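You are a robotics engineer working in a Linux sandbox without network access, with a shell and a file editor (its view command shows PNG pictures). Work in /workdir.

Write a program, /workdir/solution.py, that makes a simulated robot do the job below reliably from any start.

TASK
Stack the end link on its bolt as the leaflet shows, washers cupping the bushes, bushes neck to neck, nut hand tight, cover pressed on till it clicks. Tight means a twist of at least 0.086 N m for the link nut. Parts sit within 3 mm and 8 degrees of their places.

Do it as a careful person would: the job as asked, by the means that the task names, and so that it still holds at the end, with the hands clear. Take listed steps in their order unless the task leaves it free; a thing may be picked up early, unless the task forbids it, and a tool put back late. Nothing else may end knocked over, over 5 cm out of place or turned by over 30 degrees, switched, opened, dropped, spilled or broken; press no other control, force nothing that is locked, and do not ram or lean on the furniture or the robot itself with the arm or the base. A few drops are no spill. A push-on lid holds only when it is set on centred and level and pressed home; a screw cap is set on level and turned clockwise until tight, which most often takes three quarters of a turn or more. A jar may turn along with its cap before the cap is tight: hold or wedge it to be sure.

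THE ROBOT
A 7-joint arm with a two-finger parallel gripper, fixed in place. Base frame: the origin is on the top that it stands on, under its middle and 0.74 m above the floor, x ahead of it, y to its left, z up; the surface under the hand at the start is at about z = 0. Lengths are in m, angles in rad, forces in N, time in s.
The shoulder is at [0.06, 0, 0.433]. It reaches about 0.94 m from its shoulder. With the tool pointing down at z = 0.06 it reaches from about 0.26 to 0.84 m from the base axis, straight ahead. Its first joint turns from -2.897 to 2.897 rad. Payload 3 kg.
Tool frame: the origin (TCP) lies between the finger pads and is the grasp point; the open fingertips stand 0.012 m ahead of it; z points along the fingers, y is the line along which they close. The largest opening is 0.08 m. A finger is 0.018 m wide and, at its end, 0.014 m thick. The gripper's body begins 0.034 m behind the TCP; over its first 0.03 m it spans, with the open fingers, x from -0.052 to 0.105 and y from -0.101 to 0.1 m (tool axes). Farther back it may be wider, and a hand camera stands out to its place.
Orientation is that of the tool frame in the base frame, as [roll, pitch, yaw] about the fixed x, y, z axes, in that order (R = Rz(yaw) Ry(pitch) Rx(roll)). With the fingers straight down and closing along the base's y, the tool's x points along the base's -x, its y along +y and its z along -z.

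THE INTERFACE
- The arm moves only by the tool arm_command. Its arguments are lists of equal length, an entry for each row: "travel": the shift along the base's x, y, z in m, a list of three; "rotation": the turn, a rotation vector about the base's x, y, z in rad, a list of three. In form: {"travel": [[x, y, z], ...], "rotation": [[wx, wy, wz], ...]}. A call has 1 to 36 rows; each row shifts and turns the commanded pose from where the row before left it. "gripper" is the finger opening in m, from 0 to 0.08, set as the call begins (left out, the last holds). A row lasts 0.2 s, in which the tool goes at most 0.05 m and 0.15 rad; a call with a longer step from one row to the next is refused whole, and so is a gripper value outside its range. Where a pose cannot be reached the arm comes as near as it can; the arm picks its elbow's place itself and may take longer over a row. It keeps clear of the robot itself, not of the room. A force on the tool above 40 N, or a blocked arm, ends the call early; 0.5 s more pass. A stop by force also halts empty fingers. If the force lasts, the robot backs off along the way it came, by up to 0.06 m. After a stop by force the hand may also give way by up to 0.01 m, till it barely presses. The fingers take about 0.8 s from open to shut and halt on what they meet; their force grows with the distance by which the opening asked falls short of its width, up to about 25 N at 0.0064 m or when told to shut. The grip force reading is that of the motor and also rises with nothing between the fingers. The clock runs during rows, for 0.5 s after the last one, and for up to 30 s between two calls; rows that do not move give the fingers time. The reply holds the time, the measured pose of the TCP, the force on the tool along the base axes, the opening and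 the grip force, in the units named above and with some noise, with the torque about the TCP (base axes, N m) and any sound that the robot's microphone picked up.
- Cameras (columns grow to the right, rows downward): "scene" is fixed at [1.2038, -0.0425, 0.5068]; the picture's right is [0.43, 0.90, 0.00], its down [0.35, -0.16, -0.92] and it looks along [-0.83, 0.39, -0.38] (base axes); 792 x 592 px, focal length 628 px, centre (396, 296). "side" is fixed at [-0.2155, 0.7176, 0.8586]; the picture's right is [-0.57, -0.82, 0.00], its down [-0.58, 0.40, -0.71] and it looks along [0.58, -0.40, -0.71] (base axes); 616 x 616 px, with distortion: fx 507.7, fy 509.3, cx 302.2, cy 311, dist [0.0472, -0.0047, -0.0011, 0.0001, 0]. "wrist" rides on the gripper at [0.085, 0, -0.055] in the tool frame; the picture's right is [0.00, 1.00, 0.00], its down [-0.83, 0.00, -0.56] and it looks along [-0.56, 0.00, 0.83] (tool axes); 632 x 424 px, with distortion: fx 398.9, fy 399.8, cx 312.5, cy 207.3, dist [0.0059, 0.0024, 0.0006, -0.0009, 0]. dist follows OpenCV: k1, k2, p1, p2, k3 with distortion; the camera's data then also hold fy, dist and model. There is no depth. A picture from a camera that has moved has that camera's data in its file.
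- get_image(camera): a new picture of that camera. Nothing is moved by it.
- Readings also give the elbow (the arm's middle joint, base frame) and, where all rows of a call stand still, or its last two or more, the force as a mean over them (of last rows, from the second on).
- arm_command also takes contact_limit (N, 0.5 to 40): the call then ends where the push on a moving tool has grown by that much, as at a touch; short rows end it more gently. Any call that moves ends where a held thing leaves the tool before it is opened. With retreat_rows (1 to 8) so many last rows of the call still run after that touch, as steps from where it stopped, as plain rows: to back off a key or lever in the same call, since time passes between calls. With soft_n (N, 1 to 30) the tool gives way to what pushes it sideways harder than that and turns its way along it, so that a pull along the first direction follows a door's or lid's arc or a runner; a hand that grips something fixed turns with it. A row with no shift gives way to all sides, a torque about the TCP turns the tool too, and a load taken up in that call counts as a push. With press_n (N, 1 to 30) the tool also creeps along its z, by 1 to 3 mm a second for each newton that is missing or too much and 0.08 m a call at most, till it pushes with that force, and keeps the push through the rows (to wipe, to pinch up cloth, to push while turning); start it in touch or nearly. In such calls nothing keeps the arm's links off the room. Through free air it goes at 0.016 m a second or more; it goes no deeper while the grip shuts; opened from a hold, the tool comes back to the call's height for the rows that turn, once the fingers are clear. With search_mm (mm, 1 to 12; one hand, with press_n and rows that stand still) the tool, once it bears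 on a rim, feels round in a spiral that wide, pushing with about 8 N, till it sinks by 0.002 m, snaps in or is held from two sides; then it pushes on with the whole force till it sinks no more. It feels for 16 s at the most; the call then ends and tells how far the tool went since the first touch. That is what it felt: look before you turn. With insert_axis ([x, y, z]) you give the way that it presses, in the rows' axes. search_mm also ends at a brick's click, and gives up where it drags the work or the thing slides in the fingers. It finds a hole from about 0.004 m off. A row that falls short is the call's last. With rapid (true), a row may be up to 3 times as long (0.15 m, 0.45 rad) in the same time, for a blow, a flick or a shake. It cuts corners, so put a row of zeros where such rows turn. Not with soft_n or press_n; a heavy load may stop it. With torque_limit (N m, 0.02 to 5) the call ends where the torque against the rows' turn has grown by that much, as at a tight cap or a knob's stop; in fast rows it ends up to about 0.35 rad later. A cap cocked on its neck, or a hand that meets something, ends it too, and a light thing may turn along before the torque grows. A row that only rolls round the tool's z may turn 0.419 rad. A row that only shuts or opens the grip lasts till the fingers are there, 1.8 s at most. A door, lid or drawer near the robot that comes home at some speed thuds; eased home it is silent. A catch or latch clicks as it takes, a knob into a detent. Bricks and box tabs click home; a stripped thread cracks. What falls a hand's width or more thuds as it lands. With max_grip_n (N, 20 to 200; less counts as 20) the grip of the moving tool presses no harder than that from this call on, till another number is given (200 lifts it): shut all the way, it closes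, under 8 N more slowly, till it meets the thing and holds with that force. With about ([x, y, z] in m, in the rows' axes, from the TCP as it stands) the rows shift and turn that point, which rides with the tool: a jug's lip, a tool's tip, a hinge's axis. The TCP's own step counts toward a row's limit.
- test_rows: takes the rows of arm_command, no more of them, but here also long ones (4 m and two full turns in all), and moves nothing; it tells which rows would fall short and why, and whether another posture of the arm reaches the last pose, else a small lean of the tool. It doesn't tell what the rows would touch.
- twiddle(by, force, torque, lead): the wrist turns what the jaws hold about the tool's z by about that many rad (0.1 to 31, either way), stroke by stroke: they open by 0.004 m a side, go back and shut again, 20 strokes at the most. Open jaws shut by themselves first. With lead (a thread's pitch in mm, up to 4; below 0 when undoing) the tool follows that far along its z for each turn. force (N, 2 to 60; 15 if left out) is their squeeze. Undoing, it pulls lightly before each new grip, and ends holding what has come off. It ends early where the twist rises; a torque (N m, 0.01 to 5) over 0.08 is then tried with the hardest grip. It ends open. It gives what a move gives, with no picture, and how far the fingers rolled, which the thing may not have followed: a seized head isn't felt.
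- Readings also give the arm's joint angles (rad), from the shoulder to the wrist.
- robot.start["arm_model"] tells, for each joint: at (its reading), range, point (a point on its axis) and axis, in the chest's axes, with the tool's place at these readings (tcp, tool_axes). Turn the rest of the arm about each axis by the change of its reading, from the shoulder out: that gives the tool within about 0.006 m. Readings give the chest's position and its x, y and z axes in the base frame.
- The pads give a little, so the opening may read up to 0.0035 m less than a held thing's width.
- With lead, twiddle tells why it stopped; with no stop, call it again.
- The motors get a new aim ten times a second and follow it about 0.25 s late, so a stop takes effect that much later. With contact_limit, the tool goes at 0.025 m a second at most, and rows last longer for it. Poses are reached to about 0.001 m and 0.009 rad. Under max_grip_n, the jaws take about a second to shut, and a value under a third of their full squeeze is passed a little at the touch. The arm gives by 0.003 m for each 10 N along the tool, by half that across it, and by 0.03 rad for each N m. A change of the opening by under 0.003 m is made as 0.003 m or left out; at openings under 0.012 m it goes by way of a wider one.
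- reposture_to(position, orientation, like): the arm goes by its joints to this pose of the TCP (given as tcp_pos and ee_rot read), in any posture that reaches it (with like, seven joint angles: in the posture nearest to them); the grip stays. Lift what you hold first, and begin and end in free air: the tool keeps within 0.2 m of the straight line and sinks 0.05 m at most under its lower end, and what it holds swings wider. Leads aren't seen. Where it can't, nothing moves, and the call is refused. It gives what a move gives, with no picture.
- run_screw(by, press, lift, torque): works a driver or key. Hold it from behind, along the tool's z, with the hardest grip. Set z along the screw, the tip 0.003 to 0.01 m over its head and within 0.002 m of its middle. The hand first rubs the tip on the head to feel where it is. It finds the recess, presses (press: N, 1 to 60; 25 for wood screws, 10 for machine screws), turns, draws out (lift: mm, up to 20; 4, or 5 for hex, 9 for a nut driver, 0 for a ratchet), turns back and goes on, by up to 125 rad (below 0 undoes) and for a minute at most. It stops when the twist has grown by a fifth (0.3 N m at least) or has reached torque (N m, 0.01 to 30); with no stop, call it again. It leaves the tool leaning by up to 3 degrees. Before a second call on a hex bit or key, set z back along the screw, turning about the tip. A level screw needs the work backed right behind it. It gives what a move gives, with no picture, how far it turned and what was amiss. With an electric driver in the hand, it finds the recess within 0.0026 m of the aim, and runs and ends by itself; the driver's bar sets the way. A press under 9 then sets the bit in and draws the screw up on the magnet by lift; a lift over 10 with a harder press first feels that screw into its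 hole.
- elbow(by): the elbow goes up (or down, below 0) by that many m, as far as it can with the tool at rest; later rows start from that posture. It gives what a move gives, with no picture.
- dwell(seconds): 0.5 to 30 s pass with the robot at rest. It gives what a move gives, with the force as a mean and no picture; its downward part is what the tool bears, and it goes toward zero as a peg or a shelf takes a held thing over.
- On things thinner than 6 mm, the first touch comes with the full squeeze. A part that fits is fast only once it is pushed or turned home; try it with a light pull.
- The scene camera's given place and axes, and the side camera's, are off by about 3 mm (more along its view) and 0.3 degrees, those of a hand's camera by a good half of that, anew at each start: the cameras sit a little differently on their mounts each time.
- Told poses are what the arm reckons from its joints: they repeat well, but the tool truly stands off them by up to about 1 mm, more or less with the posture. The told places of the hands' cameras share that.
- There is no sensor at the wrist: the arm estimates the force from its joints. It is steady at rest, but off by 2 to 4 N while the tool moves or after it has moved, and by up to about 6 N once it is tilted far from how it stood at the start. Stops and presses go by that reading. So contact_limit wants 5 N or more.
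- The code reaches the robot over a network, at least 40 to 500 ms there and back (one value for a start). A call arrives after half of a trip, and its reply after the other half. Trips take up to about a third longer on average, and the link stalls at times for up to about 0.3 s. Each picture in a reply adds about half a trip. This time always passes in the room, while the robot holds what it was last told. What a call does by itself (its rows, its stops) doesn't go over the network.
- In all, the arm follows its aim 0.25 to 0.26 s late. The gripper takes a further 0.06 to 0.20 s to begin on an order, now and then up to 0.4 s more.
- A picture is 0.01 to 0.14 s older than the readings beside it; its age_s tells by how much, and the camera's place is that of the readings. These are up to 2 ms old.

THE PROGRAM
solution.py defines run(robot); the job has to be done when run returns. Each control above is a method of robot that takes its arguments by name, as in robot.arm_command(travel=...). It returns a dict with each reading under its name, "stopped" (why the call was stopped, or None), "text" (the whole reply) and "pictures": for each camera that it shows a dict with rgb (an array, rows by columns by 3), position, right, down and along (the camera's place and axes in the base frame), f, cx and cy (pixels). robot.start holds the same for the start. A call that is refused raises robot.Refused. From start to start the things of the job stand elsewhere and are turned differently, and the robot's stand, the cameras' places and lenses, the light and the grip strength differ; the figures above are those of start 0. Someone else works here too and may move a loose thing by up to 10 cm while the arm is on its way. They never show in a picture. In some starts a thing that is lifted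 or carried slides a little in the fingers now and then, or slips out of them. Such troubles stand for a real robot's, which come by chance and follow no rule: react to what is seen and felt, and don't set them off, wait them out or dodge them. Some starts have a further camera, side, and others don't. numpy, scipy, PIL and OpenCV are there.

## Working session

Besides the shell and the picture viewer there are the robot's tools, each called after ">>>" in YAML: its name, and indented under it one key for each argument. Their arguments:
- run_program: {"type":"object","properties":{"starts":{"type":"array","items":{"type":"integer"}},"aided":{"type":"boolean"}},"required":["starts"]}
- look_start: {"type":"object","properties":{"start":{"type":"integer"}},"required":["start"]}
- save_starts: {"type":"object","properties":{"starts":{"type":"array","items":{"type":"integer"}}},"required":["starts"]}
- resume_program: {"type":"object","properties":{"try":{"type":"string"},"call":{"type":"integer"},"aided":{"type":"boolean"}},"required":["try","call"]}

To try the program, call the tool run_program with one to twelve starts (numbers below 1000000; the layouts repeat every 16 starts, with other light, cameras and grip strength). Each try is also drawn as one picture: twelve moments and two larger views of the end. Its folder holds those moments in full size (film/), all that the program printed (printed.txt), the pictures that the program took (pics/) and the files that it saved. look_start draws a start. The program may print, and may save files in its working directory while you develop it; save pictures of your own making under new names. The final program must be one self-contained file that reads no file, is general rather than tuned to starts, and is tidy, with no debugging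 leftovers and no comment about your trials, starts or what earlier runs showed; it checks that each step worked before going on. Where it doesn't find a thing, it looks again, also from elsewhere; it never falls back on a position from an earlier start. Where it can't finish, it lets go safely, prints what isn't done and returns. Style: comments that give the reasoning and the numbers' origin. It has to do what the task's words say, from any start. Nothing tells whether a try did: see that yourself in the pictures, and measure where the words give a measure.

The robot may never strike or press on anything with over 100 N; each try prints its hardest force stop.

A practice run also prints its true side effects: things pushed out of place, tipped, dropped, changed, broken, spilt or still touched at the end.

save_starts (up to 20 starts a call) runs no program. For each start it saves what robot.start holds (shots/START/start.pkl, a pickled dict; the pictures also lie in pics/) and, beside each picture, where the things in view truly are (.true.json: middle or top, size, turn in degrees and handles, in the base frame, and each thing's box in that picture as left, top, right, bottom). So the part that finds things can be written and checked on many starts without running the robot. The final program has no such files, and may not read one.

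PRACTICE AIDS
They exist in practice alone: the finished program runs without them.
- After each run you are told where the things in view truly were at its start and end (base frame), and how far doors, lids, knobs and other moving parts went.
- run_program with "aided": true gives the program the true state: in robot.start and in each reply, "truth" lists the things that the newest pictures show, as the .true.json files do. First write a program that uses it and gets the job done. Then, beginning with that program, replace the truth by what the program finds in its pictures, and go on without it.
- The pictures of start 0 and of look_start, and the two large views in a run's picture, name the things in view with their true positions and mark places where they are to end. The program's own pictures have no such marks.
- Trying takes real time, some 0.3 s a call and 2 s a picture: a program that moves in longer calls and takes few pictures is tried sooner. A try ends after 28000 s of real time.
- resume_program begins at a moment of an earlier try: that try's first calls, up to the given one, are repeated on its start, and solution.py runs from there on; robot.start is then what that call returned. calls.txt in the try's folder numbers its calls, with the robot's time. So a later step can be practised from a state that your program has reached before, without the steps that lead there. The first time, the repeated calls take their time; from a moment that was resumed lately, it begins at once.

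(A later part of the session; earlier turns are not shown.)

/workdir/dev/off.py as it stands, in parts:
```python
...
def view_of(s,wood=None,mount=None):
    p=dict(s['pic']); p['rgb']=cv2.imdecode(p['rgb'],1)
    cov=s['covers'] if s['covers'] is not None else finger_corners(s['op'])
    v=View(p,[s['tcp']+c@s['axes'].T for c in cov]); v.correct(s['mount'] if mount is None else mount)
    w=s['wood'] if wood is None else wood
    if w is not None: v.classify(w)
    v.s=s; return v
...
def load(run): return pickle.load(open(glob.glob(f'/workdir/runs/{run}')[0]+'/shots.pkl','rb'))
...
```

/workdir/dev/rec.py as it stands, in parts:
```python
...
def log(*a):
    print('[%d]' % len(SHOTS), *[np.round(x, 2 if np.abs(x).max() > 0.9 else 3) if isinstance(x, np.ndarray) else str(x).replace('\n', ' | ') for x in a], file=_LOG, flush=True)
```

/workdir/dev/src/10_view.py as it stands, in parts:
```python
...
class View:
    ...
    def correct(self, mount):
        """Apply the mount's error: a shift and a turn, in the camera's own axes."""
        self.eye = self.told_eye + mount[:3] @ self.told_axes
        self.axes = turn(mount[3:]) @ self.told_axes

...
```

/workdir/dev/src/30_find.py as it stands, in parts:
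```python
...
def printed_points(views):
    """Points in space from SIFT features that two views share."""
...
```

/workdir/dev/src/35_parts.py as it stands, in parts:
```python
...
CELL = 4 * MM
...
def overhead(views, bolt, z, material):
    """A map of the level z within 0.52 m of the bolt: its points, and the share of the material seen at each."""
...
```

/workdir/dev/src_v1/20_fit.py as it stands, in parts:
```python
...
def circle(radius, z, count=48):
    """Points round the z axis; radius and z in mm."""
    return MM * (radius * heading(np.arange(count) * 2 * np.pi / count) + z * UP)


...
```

```bash
cd /workdir; grep -n -A400 "plan nut" runs/016_start127/log.txt | head -40 | cut -c1-520; echo; tail -30 runs/016_start127/log.txt | cut -c1-250
```

```text
106:[84] plan nut 1 [0.365 0.416 0.004] twist 1.9 lean 0.00 gap 14 [91. 77. 65. 54. 36. 22. 14.] 630.7
107-[85] look 1 nut [364.29 416.27   4.56] [-1.08  0.19  0.09] [0. 0. 1.] 1.00 1.89
108-[86] look 2 nut [364.2  416.47   4.16] [-0.091  0.2   -0.397] [0. 0. 1.] 1.00 1.95
109-[86] replan twist 1.9 lean 0.00 gap 13
110-[87] look 3 nut [365.06 416.19   5.69] [ 0.85 -0.27  1.53] [0. 0. 1.] 1.00 1.91
111-[87] gripped 0.0163 42.0 [ 0.59  0.   10.61] level -0.00 [-0.2, -0.4, -1.3]
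112-[89] hold [ 0.59  0.   10.61] change [-0.39  0.25  0.91] [-0.     0.001 -0.068] 0.86 2.17 stayed 2.17
113-[89] line [0.092 0.05 ] 0.77
114-[89] reply 676.2 [290.8 450.1 193.5] None stopped in row 7: the force on the tool changed by as much as was asked; the commanded pose now lies on the ro [1.9, 0.4, 0.1] 0.0161
115-[89] tip [ 0.72 -0.18 -2.01] [1.9, 0.4, 0.1]
116-[91] on bolt nut 7.1 [-0.214  0.893] 0.62 1.95 first 0.45 0.60
117-[91] twiddle time: 767.0 | tcp_pos: [0.2902, 0.4504, 0.1865] | ee_rot: [3.14, -0.002, 1.89] | ft_force: [0.0, 0.1, 0.9] | mean force: [-0.01, -0.02, 0.  0.9] | mean force: [-0.01, -0.02, 0.98] | torque: [-0.11, 0.04, 0.19] | opening: 0.0266 | grip_force: 0.0 | joint angles: [1.641, 0.379, -0.497, 2.361, 0.396, 0.473, 2.068] | elbow: [0.0859, 0.186, 0.6999] | chest position: [-0.0001, 0.0, 0.4329] | chest axes: [[1.0, 0.0, 0.0], [0.0, 1.0, 0.0], [0.0, 0.0, 1.0]] | fingers rolled: 18.85 | strokes: 7
118-[93] on bolt nut 3.5 [-0.264 -0.059] 0.62 1.66 first 0.54 1.16
119-[93] reply 808.1 [290.1 450.6 186.1] None the arm has no room for the strokes [0.1, -1.2, -0.8] 0.0189
120-[93] twiddle time: 808.1 | tcp_pos: [0.2901, 0.4506, 0.1861] | ee_rot: [3.141, 0.0, 1.383] | ft_force: [0.1, -1.2, -0.8] | torque: [0.1, -0.09, 0.08] | o que: [0.1, -0.09, 0.08] | opening: 0.0189 | grip_force: 19.7 | joint angles: [2.37, 0.958, -1.234, 2.269, 1.237, 0.956, 2.075] | elbow: [-0.082, 0.2471, 0.592] | chest position: [-0.0001, 0.0, 0.4329] | chest axes: [[1.0, 0.0, 0.0], [0.0, 1.0, 0.0], [0.0, 0.0, 1.0]] | fingers rolled: 0.0 | strokes: 3 | stopped: the arm has no room for the strokes
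121-[93] reply 815.7 [290.  450.5 186.1] None stopped in row 1: the force on the tool changed by as much as was asked; the commanded pose now lies on the ro [0.1, -1.6, -1.5] 0.0186
122-[95] on bolt nut 3.3 [-0.244 -0.011] 0.92 2.34 first 0.44 0.42
123-[95] reply 819.3 [290.  450.6 185.9] None stopped in row 3: the force on the tool passed its limit at 45 N (the readings are from after the stop); the c [0.5, -2.2, -1.1] 0.0186
124-[95] reply 843.1 [290.  450.7 186.1] None the arm has no room for the strokes [0.9, -0.7, -0.9] 0.0189
125-[95] twiddle time: 843.1 | tcp_pos: [0.29, 0.4507, 0.1861] | ee_rot: [3.141, -0.002, 1.383] | ft_force: [0.9, -0.7, -0.9] | torque: [0.15, -0.02, 0.11] 89 | grip_force: 20.7 | joint angles: [2.372, 0.96, -1.236, 2.269, 1.243, 0.958, 2.073] | elbow: [-0.083, 0.247, 0.5919] | chest position: [-0.0001, 0.0, 0.4329] | chest axes: [[1.0, 0.0, 0.0], [0.0, 1.0, 0.0], [0.0, 0.0, 1.0]] | stops so far: 1, the hardest at 45 N | fingers rolled: 0.0 | strokes: 3 | stopped: the arm has no room for the strokes
126-[95] reply 849.9 [290.1 450.7 186.1] None stopped in row 1: the force on the tool changed by as much as was asked; the commanded pose now lies on the ro [0.7, -1.0, -1.1] 0.0186
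127-[97] on bolt nut 3.2 [-0.256 -0.166] 0.94 2.42 first 0.43 0.46
128-[97] reply 854.1 [290.1 450.8 186. ] None stopped in row 3: the force on the tool passed its limit at 46 N (the readings are from after the stop); the c [-0.4, -1.8, -0.5] 0.0186
129-[97] reply 878.6 [290.1 450.9 186.1] None the arm has no room for the strokes [0.8, -1.3, -0.9] 0.0189
130-[97] twiddle time: 878.6 | tcp_pos: [0.2901, 0.4509, 0.1861] | ee_rot: [-3.14, -0.003, 1.382] | ft_force: [0.8, -1.3, -0.9] | torque: [0.16, 0.03, 0.15 grip_force: 20.3 | joint angles: [2.372, 0.962, -1.236, 2.269, 1.244, 0.958, 2.072] | elbow: [-0.0831, 0.2468, 0.5919] | chest position: [-0.0001, 0.0, 0.4329] | chest axes: [[1.0, 0.0, 0.0], [0.0, 1.0, 0.0], [0.0, 0.0, 1.0]] | stops so far: 2, the hardest at 46 N | fingers rolled: 0.0 | strokes: 3 | stopped: the arm has no room for the strokes
131-[97] reply 885.6 [290.1 450.9 186.2] None stopped in row 1: the force on the tool changed by as much as was asked; the commanded pose now lies on the ro [1.3, -0.4, -0.7] 0.0186
132-[99] on bolt nut 3.2 [-0.417 -0.06 ] 0.94 2.40 first 0.46 0.48
133-[99] reply 889.0 [290.1 451.  185.9] None stopped in row 3: the force on the tool passed its limit at 53 N (the readings are from after the stop); the c [-0.5, -1.5, 1.0] 0.0186
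134-[99] reply 912.1 [290.1 451.1 186.1] None the arm has no room for the strokes [0.4, -0.3, -1.4] 0.0189
135-[99] twiddle time: 912.1 | tcp_pos: [0.2901, 0.4511, 0.1861] | ee_rot: [3.141, -0.005, 1.382] | ft_force: [0.4, -0.3, -1.4] | torque: [0.02, 0.11, 0.07 9 | grip_force: 20.5 | joint angles: [2.372, 0.962, -1.236, 2.269, 1.246, 0.956, 2.07] | elbow: [-0.083, 0.2471, 0.5919] | chest position: [-0.0001, 0.0, 0.4329] | chest axes: [[1.0, 0.0, 0.0], [0.0, 1.0, 0.0], [0.0, 0.0, 1.0]] | stops so far: 3, the hardest at 53 N | fingers rolled: 0.0 | strokes: 3 | stopped: the arm has no room for the strokes
136-[99] reply 919.1 [290.1 451.1 186.2] None stopped in row 1: the force on the tool changed by as much as was asked; the commanded pose now lies on the ro [0.6, 0.2, -1.3] 0.0186
137-[101] on bolt nut 3.1 [-0.443 -0.04 ] 0.95 2.41 first 0.38 0.35
138-[101] reply 923.4 [290.3 451.3 185.9] None stopped in row 3: the force on the tool passed its limit at 55 N (the readings are from after the stop); the c [-1.5, -1.2, 0.2] 0.0186
139-[101] reply 947.2 [290.4 451.3 184.7] None the arm has no room for the strokes [0.0, -1.0, 0.6] 0.0199
140-[101] twiddle time: 947.2 | tcp_pos: [0.2904, 0.4513, 0.1847] | ee_rot: [3.141, -0.007, 1.374] | ft_force: [0.0, -1.0, 0.6] | torque: [0.03, 0.14, 0.22] 99 | grip_force: 20.1 | joint angles: [2.374, 0.972, -1.237, 2.269, 1.26, 0.962, 2.073] | elbow: [-0.085, 0.2481, 0.589] | chest position: [-0.0001, 0.0, 0.4329] | chest axes: [[1.0, 0.0, 0.0], [0.0, 1.0, 0.0], [0.0, 0.0, 1.0]] | stops so far: 4, the hardest at 55 N | fingers rolled: 0.0 | strokes: 3 | stopped: the arm has no room for the strokes
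141-[101] reply 954.6 [290.  450.5 184.6] None stopped in row 1: the force on the tool changed by as much as was asked; the commanded pose now lies on the ro [-0.1, -3.1, 2.2] 0.0192
142-[103] on bolt nut 3.5 [-0.512 -0.02 ] 0.93 2.35 first 0.36 0.29
143-[103] SETBACK the nut would not get tight 956.4
144-[103] reply 963.9 [289.9 450.4 184.7] None stopped in row 1: the force on the tool changed by as much as was asked; the commanded pose now lies on the ro [0.5, -0.3, 1.5] 0.0191
145-[105] on bolt nut 3.4 [-0.563 -0.074] 0.97 2.43 first 0.39 0.29

[197] reply 2134.1 [292.2 448.2 151.4] None the force on the tool passed its limit at 40 N (the readings are from after the stop); the commanded pose is n [6.0, 3.2, -2.9] 0.029
[198] reply 2135.6 [290.6 449.2 154.8] None the force on the tool passed its limit at 43 N (the readings are from after the stop); the commanded pose is n [6.0, 3.9, -1.0] 0.029
[199] reply 2137.2 [289.  449.5 160.8] None the force on the tool passed its limit at 46 N (the readings are from after the stop); the commanded pose is n [6.6, 7.8, -7.0] 0.0288
[200] reply 2139.0 [288.8 449.2 160.5] None the force on the tool passed its limit at 45 N (the readings are from after the stop); the commanded pose is n [5.0, 2.2, -2.5] 0.0288
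[201] reply 2140.8 [288.9 448.9 161.3] None the force on the tool passed its limit at 40 N (the readings are from after the stop); the commanded pose is n [3.9, 1.0, -2.1] 0.0289
[202] reply 2142.8 [289.7 448.6 161.2] None the force on the tool passed its limit at 54 N (the readings are from after the stop); the commanded pose is n [2.0, -0.6, -1.9] 0.0289
[203] survey [0.246 0.638 0.018] [[[0.49, 0.108], [0.49, 0.27]], [[0.515, 0.393], [0.464, 0.808]]]
[203]     cover [0.34  0.107 0.008] [0. 0. 1.] 0.96 1.61
[203] reply 2154.5 [291.4 451.  161.4] None the force on the tool passed its limit at 50 N (the readings are from after the stop); the commanded pose is n [2.3, 1.0, -2.2] 0.029
[204] reply 2155.8 [301.6 467.7 176.8] None the force on the tool passed its limit at 65 N (the readings are from after the stop); the commanded pose is n [15.6, 25.8, 21.1] 0.0088
[210] survey [0.254 0.646 0.018] [[[0.49, 0.108], [0.49, 0.27]], [[0.515, 0.393], [0.464, 0.808]]]
[210]     cover [0.34  0.107 0.008] [0. 0. 1.] 0.96 1.61
[217] survey [0.246 0.646 0.018] [[[0.49, 0.108], [0.49, 0.27]], [[0.515, 0.393], [0.464, 0.808]], [[0.478, 0.553], [0.474, 0.819]]]
[217]     cover [0.34  0.107 0.008] [0. 0. 1.] 0.96 1.61
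[224] survey [0.254 0.642 0.018] [[[0.49, 0.108], [0.49, 0.27]], [[0.515, 0.393], [0.464, 0.808]], [[0.478, 0.553], [0.474, 0.819]]]
[224]     cover [0.34  0.107 0.008] [0. 0. 1.] 0.96 1.61
[231] survey [0.246 0.638 0.018] [[[0.49, 0.108], [0.49, 0.27]], [[0.515, 0.393], [0.464, 0.808]], [[0.478, 0.553], [0.474, 0.819]]]
[231]     cover [0.34  0.107 0.008] [0. 0. 1.] 0.96 1.61
[238] survey [0.25  0.646 0.018] [[[0.49, 0.108], [0.49, 0.27]], [[0.515, 0.393], [0.464, 0.808]], [[0.478, 0.553], [0.474, 0.819]]]
[238]     cover [0.34  0.107 0.008] [0. 0. 1.] 0.96 1.61
[245] survey [0.25  0.642 0.018] [[[0.49, 0.108], [0.49, 0.27]], [[0.515, 0.393], [0.464, 0.808]], [[0.478, 0.553], [0.474, 0.819]]]
[245]     cover [0.34  0.107 0.008] [0. 0. 1.] 0.96 1.61
[252] survey [0.25  0.646 0.018] [[[0.49, 0.108], [0.49, 0.27]], [[0.515, 0.393], [0.464, 0.808]], [[0.478, 0.553], [0.474, 0.819]]]
[252]     cover [0.34  0.107 0.008] [0. 0. 1.] 0.96 1.61
[259] survey [0.246 0.646 0.018] [[[0.49, 0.108], [0.49, 0.27]], [[0.515, 0.393], [0.464, 0.808]], [[0.478, 0.553], [0.474, 0.819]]]
[259]     cover [0.34  0.107 0.008] [0. 0. 1.] 0.96 1.61
[266] survey [0.25  0.642 0.018] [[[0.49, 0.108], [0.49, 0.27]], [[0.515, 0.393], [0.464, 0.808]], [[0.478, 0.553], [0.474, 0.819]]]
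[266]     cover [0.34  0.107 0.008] [0. 0. 1.] 0.96 1.61
[273] survey [0.246 0.642 0.018] [[[0.49, 0.108], [0.49, 0.27]], [[0.515, 0.393], [0.464, 0.808]], [[0.478, 0.553], [0.474, 0.819]]]
[273]     cover [0.34  0.107 0.008] [0. 0. 1.] 0.96 1.61
```

```bash
cd /workdir; grep -A32 "^\[64\] plan" runs/016_start118/log.txt | cut -c1-220; sed -n 1,16p runs/016_start126/log.txt | cut -c1-220; grep -A22 "plan spacer" runs/016_start126/log.txt | head -30 | cut -c1-200
```

```text
[21] calibration [350.32 289.48  89.77] [ 0.55 -0.26  1.86 -0.98  1.44 -3.93] 0.6012812147908224 [ 0.461  0.798 -0.137]
[21] survey [0.11  0.345 0.018] [[[0.368, 0.493], [-0.055, 0.464]]]
[21]     bush [0.413 0.355 0.009] [ 0.  0. -1.] 1.00 1.78
[21]     bush [0.645 0.296 0.01 ] [ 0.  0. -1.] 1.00 1.67
[21]     cover [0.322 0.397 0.008] [0. 0. 1.] 1.00 1.65
[21]     bush [0.507 0.351 0.009] [0. 0. 1.] 1.00 1.65
[21]     washer [0.054 0.318 0.03 ] [0. 0. 1.] 1.00 1.46
[21]     washer [0.149 0.377 0.032] [0. 0. 1.] 1.00 1.44
[21]     washer [0.145 0.313 0.029] [ 0.  0. -1.] 0.98 1.41
[21]     nut [0.607 0.397 0.005] [0. 0. 1.] 0.98 1.38
[21]     bush [0.748 0.303 0.009] [ 0.  0. -1.] 0.99 1.31
[21]     washer [0.06  0.382 0.029] [ 0.  0. -1.] 0.91 1.40
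[21]     spacer [0.332 0.236 0.024] [ 0.  0. -1.] 0.63 1.89
[21] plan washer 1 [0.149 0.377 0.032] twist 0.6 lean 0.00 gap 16 [172. 161. 152. 144. 132. 114.  96.] 50.4
[22] look 1 washer [148.03 376.44  33.47] [-0.93 -0.22  1.18] [0. 0. 1.] 1.00 2.02
[23] look 2 washer [148.08 376.05  34.3 ] [ 0.045 -0.393  0.83 ] [0. 0. 1.] 1.00 1.82
[58] plan spacer 0 [0.332 0.236 0.024] twist 0.8 lean 0.40 gap 16 [74. 59. 46. 38. 37. 37. 29.] 353.4
[59] look 1 spacer [330.97 236.78  24.13] [-0.79  1.12 -0.29] [0. 0. 1.] 0.20 1.38
[59] SETBACK no spacer is where one was seen 366.9
[66] survey [0.11  0.345 0.018] [[[0.368, 0.493], [-0.055, 0.464]]]
[66]     bush [0.645 0.296 0.01 ] [ 0.  0. -1.] 1.00 1.67
[66]     cover [0.322 0.397 0.008] [0. 0. 1.] 1.00 1.65
[66]     washer [0.054 0.318 0.03 ] [0. 0. 1.] 1.00 1.46
[66]     nut [0.607 0.397 0.005] [0. 0. 1.] 0.98 1.38
[66]     bush [0.748 0.303 0.009] [ 0.  0. -1.] 0.99 1.31
[66]     washer [0.06  0.382 0.029] [ 0.  0. -1.] 0.91 1.40
[66]     spacer [0.332 0.235 0.023] [ 0.  0. -1.] 0.65 1.65
[66] plan spacer 0 [0.332 0.235 0.023] twist 0.7 lean 0.30 gap 15 [74. 59. 47. 40. 39. 38. 22.] 388.3
[67] look 1 spacer [331.32 238.54  20.23] [-0.91  3.12 -2.58] [0. 0. 1.] 0.06 0.98
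[67] SETBACK no spacer is where one was seen 406.7
[74] survey [0.11  0.345 0.018] [[[0.368, 0.493], [-0.055, 0.464]]]
[74]     bush [0.645 0.296 0.01 ] [ 0.  0. -1.] 1.00 1.67
[74]     cover [0.322 0.397 0.008] [0. 0. 1.] 1.00 1.65
[74]     washer [0.054 0.318 0.03 ] [0. 0. 1.] 1.00 1.46
[74]     nut [0.607 0.397 0.005] [0. 0. 1.] 0.98 1.38
[74]     bush [0.748 0.303 0.009] [ 0.  0. -1.] 0.99 1.31
[74]     washer [0.06  0.382 0.029] [ 0.  0. -1.] 0.91 1.40
[74]     spacer [0.332 0.235 0.023] [0. 0. 1.] 0.66 1.61
[74] plan spacer 0 [0.332 0.235 0.023] twist 0.7 lean 0.30 gap 15 [74. 59. 47. 40. 40. 38. 22.] 428.6
[75] look 1 spacer [331.69 239.21  18.2 ] [-0.44  3.91 -4.4 ] [ 0.  0. -1.] 0.04 0.69
[75] SETBACK no spacer is where one was seen 449.0
[82] survey [0.11  0.345 0.018] [[[0.368, 0.493], [-0.055, 0.464]]]
[82]     bush [0.645 0.296 0.01 ] [ 0.  0. -1.] 1.00 1.67
[82]     cover [0.322 0.397 0.008] [0. 0. 1.] 1.00 1.65
[82]     washer [0.054 0.318 0.03 ] [0. 0. 1.] 1.00 1.46
[82]     nut [0.607 0.397 0.005] [0. 0. 1.] 0.98 1.38
```

```bash
cd /workdir; grep -A26 "^\[6[3-4]\] plan" runs/016_start118/log.txt | cut -c1-220; sed -n 1,14p runs/016_start118/log.txt | cut -c1-200; grep -h "twiddle" runs/01[46]_start*/log.txt | sed -E 's/.*ee_rot: (\[[^]]*\]).*joint angles: (\[[^]]*\]).*(fingers rolled.*)/\1 \2 \3/' | cut -c1-200 | head -60
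```

```text
[63] plan bush 1 [ 0.424 -0.344  0.008] twist -0.4 lean 0.10 gap 19 [96. 87. 70. 56. 47. 44. 38.] 535.5
[64] look 1 bush [ 424.13 -343.47    8.93] [0.37 0.75 1.23] [0. 0. 1.] 1.00 2.14
[65] look 2 bush [ 424.02 -343.      9.78] [-0.109  0.464  0.846] [0. 0. 1.] 1.00 2.19
[65] replan twist -0.4 lean 0.10 gap 19
[66] look 3 bush [ 424.24 -343.26    9.33] [ 0.219 -0.253 -0.449] [0. 0. 1.] 1.00 2.14
[66] gripped 0.029 37.4 [ 0.82 -0.    6.83] level 0.10 [1.4, -0.1, 1.7]
[67] reply 573.8 [ 423.5 -342.4  247.9] thud stopped in row 7: the held thing left the tool; the commanded pose is now the measured one [0.6, -0.1, 0.3] 0.0
[67] SETBACK the bush slipped out on the way to the bolt 575.4
[74] survey [ 0.61  -0.116  0.018] [[[0.342, -0.436], [0.759, -0.407]], [[0.484, -0.395], [0.576, -0.487]]]
[74]     bush [ 0.277 -0.275  0.008] [ 0.  0. -1.] 1.00 2.06
[74]     bush [ 0.448 -0.407  0.007] [ 0. -0. -1.] 1.00 1.61
[74]     washer [ 0.589 -0.061  0.028] [ 0.  0. -1.] 0.98 1.57
[74]     cover [ 0.316 -0.356  0.007] [0. 0. 1.] 0.94 1.42
[74]     nut [ 0.179 -0.243  0.003] [0. 0. 1.] 0.97 1.07
[74] SETBACK the bush can't be reached 599.4
[81] survey [ 0.61  -0.116  0.018] [[[0.342, -0.436], [0.759, -0.407]], [[0.484, -0.395], [0.576, -0.487]]]
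[81]     bush [ 0.277 -0.275  0.008] [ 0.  0. -1.] 1.00 2.06
[81]     bush [ 0.448 -0.408  0.007] [-0.  0. -1.] 1.00 1.64
[81]     washer [ 0.589 -0.061  0.028] [ 0.  0. -1.] 0.98 1.57
[81]     cover [ 0.316 -0.356  0.007] [0. 0. 1.] 0.94 1.42
[81]     nut [ 0.179 -0.243  0.003] [0. 0. 1.] 0.97 1.07
[81] SETBACK the bush can't be reached 631.9
[88] survey [ 0.61  -0.116  0.018] [[[0.342, -0.436], [0.759, -0.407]], [[0.484, -0.395], [0.576, -0.487]]]
[88]     bush [ 0.277 -0.275  0.008] [ 0.  0. -1.] 1.00 2.06
[88]     bush [ 0.448 -0.408  0.006] [ 0. -0. -1.] 1.00 1.66
[88]     washer [ 0.589 -0.061  0.028] [ 0.  0. -1.] 0.98 1.57
[88]     cover [ 0.316 -0.356  0.007] [0. 0. 1.] 0.94 1.42
[21] calibration [ 450.28 -240.23   89.02] [ 0.44  1.43 -1.68 -0.42 -0.81 -2.3 ] 0.6292701981937509 [-1.48 -0.8   1.05]
[21] survey [ 0.61  -0.116  0.018] [[[0.342, -0.436], [0.759, -0.407]], [[0.484, -0.395], [0.576, -0.487]]]
[21]     bush [ 0.277 -0.275  0.008] [ 0.  0. -1.] 1.00 2.06
[21]     bush [ 0.318 -0.184  0.008] [ 0.  0. -1.] 1.00 2.02
[21]     bush [ 0.424 -0.344  0.008] [0. 0. 1.] 1.00 1.72
[21]     bush [ 0.504 -0.301  0.008] [0. 0. 1.] 1.00 1.67
[21]     washer [ 0.56  -0.118  0.031] [0. 0. 1.] 1.00 1.63
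[21]     washer [ 0.589 -0.061  0.028] [ 0.  0. -1.] 0.98 1.57
[21]     spacer [ 0.253 -0.34   0.023] [0. 0. 1.] 0.75 2.03
[21]     washer [ 0.64  -0.159  0.028] [ 0.  0. -1.] 0.98 1.53
[21]     washer [ 0.67  -0.102  0.031] [0. 0. 1.] 1.00 1.42
[21]     cover [ 0.316 -0.356  0.007] [0. 0. 1.] 0.94 1.42
[21]     nut [ 0.179 -0.243  0.003] [0. 0. 1.] 0.97 1.07
[21] plan washer 1 [ 0.56  -0.118  0.031] twist 0.9 lean 0.00 gap 17 [126. 110.  96.  84.  73.  62.  54.] 69.1
[-3.135, -0.007, 1.255] [1.477, 0.417, -0.764, 2.409, 0.639, 0.508, 2.07] fingers rolled: 19.024 | strokes: 7
[-3.14, -0.009, 1.17] [1.599, 0.494, -0.874, 2.393, 0.782, 0.548, 2.061] fingers rolled: 15.359 | strokes: 6
[-3.142, 0.0, 2.681] [1.997, 1.061, -1.299, 2.325, 1.342, 1.04, 0.265] fingers rolled: 1.117 | strokes: 4 | stopped: the twist at the wrist rose to the torque asked for
[-3.131, -0.005, 1.08] [0.803, 0.407, -0.478, 2.306, 0.408, 0.508, 2.058] fingers rolled: 18.85 | strokes: 7
[3.14, -0.01, 2.021] [0.737, 0.405, -0.415, 2.309, 0.372, 0.485, 1.14] fingers rolled: 18.169 | strokes: 8
[-3.141, -0.005, -2.086] [0.452, 0.368, -0.148, 2.32, 0.112, 0.464, -0.845] fingers rolled: 0.035 | strokes: 2 | stopped: the twist at the wrist rose to the torque asked for
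[-3.138, -0.005, 0.084] [0.279, 0.48, -0.756, 2.321, 0.658, 0.553, 2.061] fingers rolled: 19.024 | strokes: 7
[3.14, 0.009, -2.983] [-0.094, 0.382, -0.405, 2.346, 0.351, 0.461, -0.946] fingers rolled: 15.882 | strokes: 8 | stopped: the twist at the wrist rose to the torque asked for
[-3.133, -0.007, 1.078] [0.803, 0.405, -0.478, 2.307, 0.408, 0.504, 2.061] fingers rolled: 18.85 | strokes: 7
[3.141, -0.012, 0.857] [1.121, 0.534, -0.771, 2.281, 0.728, 0.571, 2.068] fingers rolled: 15.359 | strokes: 6
[3.134, -0.002, 2.416] [1.555, 1.066, -1.262, 2.215, 1.314, 1.045, 0.215] fingers rolled: 1.117 | strokes: 3 | stopped: the twist at the wrist rose to the torque asked for
[-3.131, -0.003, -0.086] [0.197, 0.333, -0.808, 2.538, 0.613, 0.445, 2.077] fingers rolled: 19.024 | strokes: 7
[-3.138, -0.016, -0.203] [0.539, 0.579, -1.108, 2.494, 1.033, 0.616, 1.918] fingers rolled: 15.359 | strokes: 6
[3.121, -0.007, 1.281] [0.764, 1.058, -1.346, 2.457, 1.412, 1.045, 0.262] fingers rolled: 1.1 | strokes: 4 | stopped: the twist at the wrist rose to the torque asked for
[-3.131, 0.003, 2.23] [0.792, 0.339, -0.267, 2.379, 0.188, 0.454, 1.279] fingers rolled: 20.001 | strokes: 6
[-3.128, 0.007, 2.559] [0.897, 0.356, -0.361, 2.375, 0.257, 0.454, 0.906] fingers rolled: 15.027 | strokes: 7 | stopped: the twist at the wrist rose to the torque asked for
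[-3.14, -0.002, 1.115] [1.323, 0.457, -0.759, 2.354, 0.644, 0.536, 2.072] fingers rolled: 19.024 | strokes: 7
[3.14, -0.01, 1.058] [1.396, 0.504, -0.822, 2.347, 0.747, 0.552, 2.059] fingers rolled: 15.359 | strokes: 6
[3.14, 0.002, 2.297] [1.773, 0.948, -1.223, 2.283, 1.243, 0.937, 0.555] fingers rolled: 2.513 | strokes: 5 | stopped: the twist at the wrist rose to the torque asked for
[-3.131, -0.004, 0.845] [1.114, 0.408, -0.796, 2.433, 0.651, 0.508, 2.07] fingers rolled: 19.024 | strokes: 7
[3.131, -0.009, 2.107] [0.723, 0.316, -0.435, 2.463, 0.367, 0.407, 1.004] fingers rolled: 17.733 | strokes: 8
[-3.142, 0.008, -2.129] [0.571, 0.297, -0.297, 2.47, 0.241, 0.391, -0.949] fingers rolled: 0.017 | strokes: 2 | stopped: the twist at the wrist rose to the torque asked for
[3.14, 0.019, 1.419] [0.344, 0.115, -0.222, 2.735, 0.024, 0.298, 1.822] fingers rolled: 18.326 | strokes: 7
[-3.129, 0.012, 2.517] [0.49, 0.127, -0.353, 2.735, 0.093, 0.286, 0.677] fingers rolled: 17.802 | strokes: 8
[-3.14, 0.002, -2.749] [0.709, 0.15, -0.539, 2.73, 0.269, 0.29, -0.476] fingers rolled: 0.384 | strokes: 2 | stopped: the twist at the wrist rose to the torque asked for
[3.135, -0.005, 2.739] [0.635, 0.314, -0.126, 2.391, 0.113, 0.438, 0.817] fingers rolled: 20.001 | strokes: 7
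[-3.128, 0.0, 1.101] [1.323, 0.475, -0.759, 2.344, 0.675, 0.55, 2.059] fingers rolled: 18.5 | strokes: 7
[3.14, 0.004, -2.388] [1.836, 1.115, -1.306, 2.281, 1.37, 1.086, -1.089] fingers rolled: 0.017 | strokes: 2 | stopped: the twist at the wrist rose to the torque asked for
[-3.14, 0.005, 1.431] [0.318, 0.117, -0.194, 2.735, 0.061, 0.297, 1.778] fingers rolled: 18.326 | strokes: 7
[-3.142, 0.004, 1.873] [0.55, 0.138, -0.4, 2.733, 0.182, 0.284, 1.248] fingers rolled: 18.692 | strokes: 8
[3.138, -0.002, -2.26] [0.73, 0.155, -0.559, 2.726, 0.288, 0.297, -0.981] fingers rolled: 0.017 | strokes: 2 | stopped: the twist at the wrist rose to the torque asked for
[-3.128, 0.007, 0.845] [1.129, 0.421, -0.812, 2.426, 0.654, 0.525, 2.07] fingers rolled: 19.024 | strokes: 7
[3.135, -0.018, 3.136] [0.421, 0.29, -0.166, 2.457, 0.145, 0.419, 0.134] fingers rolled: 16.842 | strokes: 8
[-3.14, -0.002, -2.122] [0.33, 0.284, -0.08, 2.47, 0.052, 0.389, -0.815] fingers rolled: 0.035 | strokes: 2 | stopped: the twist at the wrist rose to the torque asked for
[3.136, 0.003, 2.105] [0.785, 0.143, 0.0, 2.693, -0.014, 0.302, 1.836] fingers rolled: 18.326 | strokes: 7
[-3.141, -0.021, -1.634] [0.96, 0.161, -0.159, 2.677, 0.04, 0.321, -0.744] fingers rolled: 16.825 | strokes: 9 | stopped: the twist at the wrist rose to the torque asked for
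[3.14, -0.002, 1.89] [1.641, 0.379, -0.497, 2.361, 0.396, 0.473, 2.068] fingers rolled: 18.85 | strokes: 7
[3.141, 0.0, 1.383] [2.37, 0.958, -1.234, 2.269, 1.237, 0.956, 2.075] fingers rolled: 0.0 | strokes: 3 | stopped: the arm has no room for the strokes
[3.141, -0.002, 1.383] [2.372, 0.96, -1.236, 2.269, 1.243, 0.958, 2.073] fingers rolled: 0.0 | strokes: 3 | stopped: the arm has no room for the strokes
[-3.14, -0.003, 1.382] [2.372, 0.962, -1.236, 2.269, 1.244, 0.958, 2.072] fingers rolled: 0.0 | strokes: 3 | stopped: the arm has no room for the strokes
[3.141, -0.005, 1.382] [2.372, 0.962, -1.236, 2.269, 1.246, 0.956, 2.07] fingers rolled: 0.0 | strokes: 3 | stopped: the arm has no room for the strokes
[3.141, -0.007, 1.374] [2.374, 0.972, -1.237, 2.269, 1.26, 0.962, 2.073] fingers rolled: 0.0 | strokes: 3 | stopped: the arm has no room for the strokes
[-3.14, -0.005, 1.374] [2.363, 0.979, -1.223, 2.262, 1.267, 0.958, 2.072] fingers rolled: 0.0 | strokes: 3 | stopped: the arm has no room for the strokes
[-3.141, -0.007, 1.374] [2.365, 0.979, -1.225, 2.262, 1.269, 0.958, 2.072] fingers rolled: 0.0 | strokes: 3 | stopped: the arm has no room for the strokes
[3.141, -0.009, 1.374] [2.358, 0.963, -1.216, 2.264, 1.258, 0.942, 2.073] fingers rolled: 0.0 | strokes: 3 | stopped: the arm has no room for the strokes
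[-3.14, -0.007, 1.373] [2.358, 0.967, -1.218, 2.262, 1.26, 0.949, 2.073] fingers rolled: 0.0 | strokes: 3 | stopped: the arm has no room for the strokes
[-3.14, -0.009, 1.365] [2.361, 0.97, -1.22, 2.264, 1.264, 0.951, 2.08] fingers rolled: 0.0 | strokes: 3 | stopped: the arm has no room for the strokes
[-3.14, -0.01, 1.365] [2.368, 0.99, -1.23, 2.26, 1.279, 0.967, 2.075] fingers rolled: 0.0 | strokes: 3 | stopped: the arm has no room for the strokes
[3.141, -0.01, 1.365] [2.367, 0.988, -1.229, 2.26, 1.278, 0.963, 2.077] fingers rolled: 0.0 | strokes: 3 | stopped: the arm has no room for the strokes
[-3.142, -0.011, 1.363] [2.368, 0.991, -1.23, 2.258, 1.279, 0.967, 2.077] fingers rolled: 0.0 | strokes: 3 | stopped: the arm has no room for the strokes
[-3.14, -0.009, 1.363] [2.372, 1.002, -1.236, 2.258, 1.286, 0.977, 2.075] fingers rolled: 0.0 | strokes: 3 | stopped: the arm has no room for the strokes
[3.142, -0.007, 1.363] [2.372, 1.002, -1.236, 2.257, 1.285, 0.977, 2.077] fingers rolled: 0.0 | strokes: 3 | stopped: the arm has no room for the strokes
[-3.14, -0.007, 1.363] [2.374, 1.009, -1.239, 2.257, 1.288, 0.986, 2.075] fingers rolled: 0.0 | strokes: 3 | stopped: the arm has no room for the strokes
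[-3.141, -0.005, 1.363] [2.375, 1.014, -1.241, 2.255, 1.292, 0.991, 2.075] fingers rolled: 0.0 | strokes: 3 | stopped: the arm has no room for the strokes
[-3.14, -0.005, 1.363] [2.374, 1.012, -1.241, 2.255, 1.29, 0.99, 2.077] fingers rolled: 0.0 | strokes: 3 | stopped: the arm has no room for the strokes
[-3.14, -0.005, 1.361] [2.377, 1.019, -1.244, 2.255, 1.295, 0.997, 2.077] fingers rolled: 0.0 | strokes: 3 | stopped: the arm has no room for the strokes
[-3.14, -0.004, 1.359] [2.382, 1.035, -1.251, 2.253, 1.306, 1.011, 2.073] fingers rolled: 0.0 | strokes: 3 | stopped: the arm has no room for the strokes
[-3.14, -0.004, 1.359] [2.382, 1.033, -1.251, 2.253, 1.304, 1.009, 2.075] fingers rolled: 0.0 | strokes: 3 | stopped: the arm has no room for the strokes
[-3.14, -0.003, 1.358] [2.384, 1.04, -1.255, 2.253, 1.307, 1.014, 2.077] fingers rolled: 0.0 | strokes: 3 | stopped: the arm has no room for the strokes
[-3.14, -0.002, 1.356] [2.388, 1.049, -1.26, 2.253, 1.312, 1.023, 2.077] fingers rolled: 0.0 | strokes: 3 | stopped: the arm has no room for the strokes
```

View /workdir/runs/016_start118/film.png

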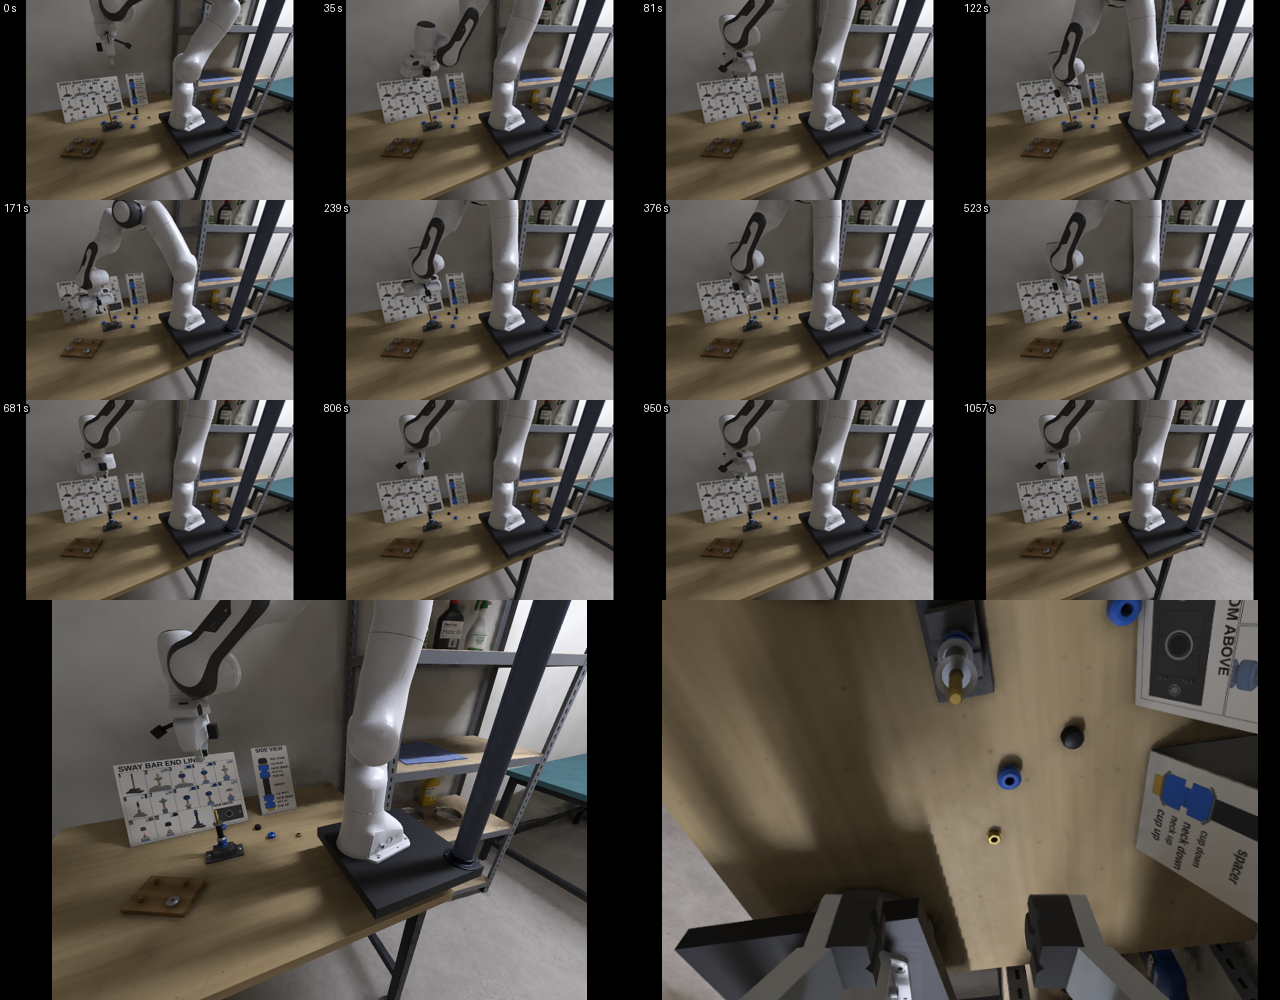

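```bash
cd /workdir; python3 - <<'E'
import glob,re,ast,collections,numpy as np
by=collections.defaultdict(list)
for f in sorted(glob.glob('runs/01[2-6]_start*/log.txt')):
    s=int(f.split('start')[1].split('/')[0])
    for l in open(f):
        if ' survey ' in l:
            sh=ast.literal_eval(l[l.index('] [',l.index('survey'))+2:]); by[s%16].append((s,sh)); break
for k in sorted(by):
    print(k,' | '.join('%d: '%s+' '.join('(%.2f,%.2f L%.2f)'%(*np.mean(x,0),np.linalg.norm(np.diff(x,axis=0))) for x in sh) for s,sh in by[k]))
E
grep -n "reply\|SETBACK\|on bolt\|plan" runs/016_start127/log.txt | awk -F: '$1>215' | cut -c1-150 | sed -n '1,200p' | grep -v "no room\|changed by as" | tail -42 | head -32
```

```text
0 64: (0.34,0.45 L0.42) (0.72,0.49 L0.16) | 80: (0.34,0.45 L0.42) (0.71,0.49 L0.17) | 96: (0.34,0.45 L0.42) (0.71,0.49 L0.16) (0.39,0.43 L0.16)
1 81: (0.79,0.13 L0.42) (0.49,-0.20 L0.16)
2 66: (0.67,-0.04 L0.42) (0.35,-0.29 L0.18) | 98: (0.67,-0.04 L0.43) (0.36,-0.27 L0.18) | 114: (0.67,-0.04 L0.42) (0.35,-0.28 L0.16)
3 67: (0.38,-0.06 L0.42) (0.74,-0.04 L0.17) | 83: (0.39,-0.07 L0.42) (0.73,-0.04 L0.17) | 99: (0.39,-0.07 L0.42) (0.74,-0.04 L0.16)
4 68: (0.78,0.07 L0.42) (0.49,-0.22 L0.18) | 84: (0.78,0.07 L0.42) (0.48,-0.22 L0.16) | 100: (0.78,0.07 L0.42) (0.49,-0.22 L0.19)
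5 69: (0.33,0.42 L0.42) (0.81,0.33 L0.17) | 101: (0.33,0.42 L0.42) (0.80,0.33 L0.18) | 117: (0.33,0.42 L0.42) (0.80,0.33 L0.18)
6 118: (0.55,-0.42 L0.42) (0.53,-0.44 L0.13)
7 71: (0.67,-0.03 L0.42) (0.41,-0.30 L0.17) | 103: (0.67,-0.04 L0.41) | 119: (0.67,-0.03 L0.41)
8 72: (0.48,-0.50 L0.42) (0.13,-0.50 L0.16) | 88: (0.48,-0.49 L0.42) (0.14,-0.50 L0.16) | 104: (0.48,-0.49 L0.42) (0.13,-0.50 L0.16)
9 73: (0.39,0.40 L0.42) (0.84,0.40 L0.19) | 89: (0.39,0.40 L0.42) (0.84,0.40 L0.19)
10 74: (0.32,0.41 L0.42) (0.77,0.42 L0.16) | 90: (0.31,0.41 L0.42) (0.77,0.42 L0.16)
11 75: (0.70,0.14 L0.42) (0.46,-0.19 L0.16) | 91: (0.70,0.14 L0.42) (0.46,-0.20 L0.17) | 107: (0.71,0.14 L0.42) (0.46,-0.19 L0.16)
12 124: (0.76,0.05 L0.43)
13 109: (0.19,0.51 L0.42) (0.63,0.51 L0.18) | 125: (0.19,0.50 L0.42) (0.63,0.51 L0.16)
14 126: (0.16,0.48 L0.42)
15 127: (0.49,0.19 L0.16) (0.49,0.60 L0.42)
287:[165] on bolt nut 3.3 [-0.481 -0.141] 0.95 2.44 first 0.38 0.36
288:[165] reply 1808.5 [290.8 453.3 180. ] None stopped in row 3: the force on the tool passed its limit at 46 N (the readings are from after the stop
292:[167] on bolt nut 3.3 [-0.436 -0.165] 0.94 2.42 first 0.38 0.34
293:[167] reply 1837.1 [290.8 453.3 180. ] None stopped in row 3: the force on the tool passed its limit at 54 N (the readings are from after the stop
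297:[169] on bolt nut 3.2 [-0.402  0.039] 0.97 2.43 first 0.39 0.37
298:[169] reply 1866.8 [290.8 453.3 180. ] None stopped in row 3: the force on the tool passed its limit at 59 N (the readings are from after the stop
302:[171] on bolt nut 3.3 [-0.475 -0.019] 0.95 2.44 first 0.35 0.28
303:[171] reply 1896.2 [290.8 453.3 180. ] None stopped in row 3: the force on the tool passed its limit at 44 N (the readings are from after the stop
307:[173] on bolt nut 3.3 [-0.428 -0.001] 0.95 2.45 first 0.36 0.34
308:[173] SETBACK the nut would not get tight 1923.9
310:[175] on bolt nut 3.2 [-0.45  -0.015] 0.98 2.47 first 0.38 0.39
311:[175] reply 1935.1 [290.8 453.3 180. ] None stopped in row 3: the force on the tool passed its limit at 44 N (the readings are from after the stop
315:[177] on bolt nut 3.2 [-0.436 -0.035] 0.94 2.47 first 0.34 0.30
316:[177] reply 1964.3 [290.8 453.2 180. ] None stopped in row 3: the force on the tool passed its limit at 51 N (the readings are from after the stop
320:[179] on bolt nut 3.2 [-0.351 -0.046] 0.96 2.42 first 0.42 0.42
321:[179] reply 1994.5 [290.8 453.3 180. ] None stopped in row 3: the force on the tool passed its limit at 45 N (the readings are from after the stop
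325:[181] on bolt nut 3.2 [-0.359 -0.032] 0.97 2.49 first 0.33 0.32
326:[181] reply 2024.2 [290.8 453.4 180. ] None stopped in row 3: the force on the tool passed its limit at 53 N (the readings are from after the stop
330:[183] on bolt nut 3.2 [-0.402 -0.039] 0.95 2.42 first 0.38 0.30
331:[183] reply 2053.1 [290.9 453.5 180. ] None stopped in row 3: the force on the tool passed its limit at 57 N (the readings are from after the stop
332:[183] reply 2056.9 [290.8 453.5 180. ] None the arm was blocked (arm near the robot's body); the commanded pose is now the measured one [1.9, 0.2,
335:[185] on bolt nut 3.4 [-0.403  0.022] 0.69 1.90 first 0.31 0.37
336:[185] reply 2067.9 [290.9 450.8 148.3] None stopped in row 3: the force on the tool passed its limit at 40 N (the readings are from after the stop
340:[187] on bolt nut -0.2 [0.007 0.01 ] 0.10 0.10 first 0.07 0.07
341:[187] SETBACK the nut would not get tight 2106.3
343:[189] on bolt nut -0.3 [0.018 0.012] 0.17 0.17 first 0.11 0.11
344:[189] reply 2119.3 [289.6 446.9 148.5] None the force on the tool passed its limit at 40 N (the readings are from after the stop); the commanded p
345:[190] reply 2120.7 [289.4 446.7 148.5] None the force on the tool passed its limit at 44 N (the readings are from after the stop); the commanded p
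346:[191] reply 2122.2 [289.8 446.7 148.5] None the force on the tool passed its limit at 45 N (the readings are from after the stop); the commanded p
347:[192] reply 2123.8 [290.3 446.6 148.4] None the force on the tool passed its limit at 46 N (the readings are from after the stop); the commanded p
348:[193] reply 2125.6 [290.7 446.5 148.5] None the force on the tool passed its limit at 53 N (the readings are from after the stop); the commanded p
349:[194] reply 2127.6 [291.6 446.9 148.5] None the force on the tool passed its limit at 49 N (the readings are from after the stop); the commanded p
```

```bash
cd /workdir; cat dev/tru.py | head -30; cat > dev/t30.py <<'E'
exec(open('/workdir/dev/off.py').read())
def survey_views(run):
    S=load(run); later=S[min(22,len(S)-1)]
    n=[i for i,s in enumerate(S) if s['tag']=='set_up'][-1]+1
    shift=0
    views=[view_of(s,later['wood'],later['mount']) for s in S[n-21:n]]
    near=views[7:]
    shift=np.linalg.lstsq(np.concatenate([np.c_[np.eye(3), v.s['axes']] for v in near]),np.concatenate([v.told_eye - v.s['tcp'] for v in near]), rcond=None)[0][:3]
    for v in views: v.told_eye=v.told_eye-shift; v.correct(later['mount'])
    import re
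    l=[l for l in open(glob.glob(f'/workdir/runs/{run}')[0]+'/log.txt') if 'calibration' in l][0]
    b=[float(x) for x in re.findall(r'-?\d+\.?\d*',l)[1:3]]
    return views,np.r_[b,0]/1000
if __name__=='__main__':
    ims=[]
    for run in sys.argv[1:]:
        views,bolt=survey_views(run)
        pts,wood=overhead(views,bolt,0.0,'wood')
        ims.append(cv2.resize(np.uint8(255*wood),None,fx=2,fy=2,interpolation=cv2.INTER_NEAREST))
        P=printed_points(views); ims[-1]=cv2.cvtColor(ims[-1],cv2.COLOR_GRAY2BGR)
        for p in P[(P[:,2]>0.015)&(P[:,2]<0.27)]:
            c=((p[:2]-bolt[:2])/CELL+130)*2; cv2.circle(ims[-1],(int(c[1]),int(c[0])),1,(0,0,255),-1)
    cv2.imwrite('/workdir/dev/o.png',np.hstack(ims))
E
python3 dev/t30.py 016_start119 016_start124 016_start114
```

```text
import json,os,pickle,glob,numpy as np
def truth(start):
    T={}
    for c in ['scene','wrist','side']:
        f=f'/workdir/shots/{start%16}/pics/000_{c}.true.json'
        if os.path.exists(f):
            for t in json.load(open(f))['things']: T[(t['name'],tuple(t['centre']))]=t
    return list(T.values())
def runs(pat):
    for d in sorted(glob.glob('/workdir/runs/'+pat)):
        if os.path.exists(d+'/shots.pkl'): yield int(d.split('start')[-1]), pickle.load(open(d+'/shots.pkl','rb'))
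```

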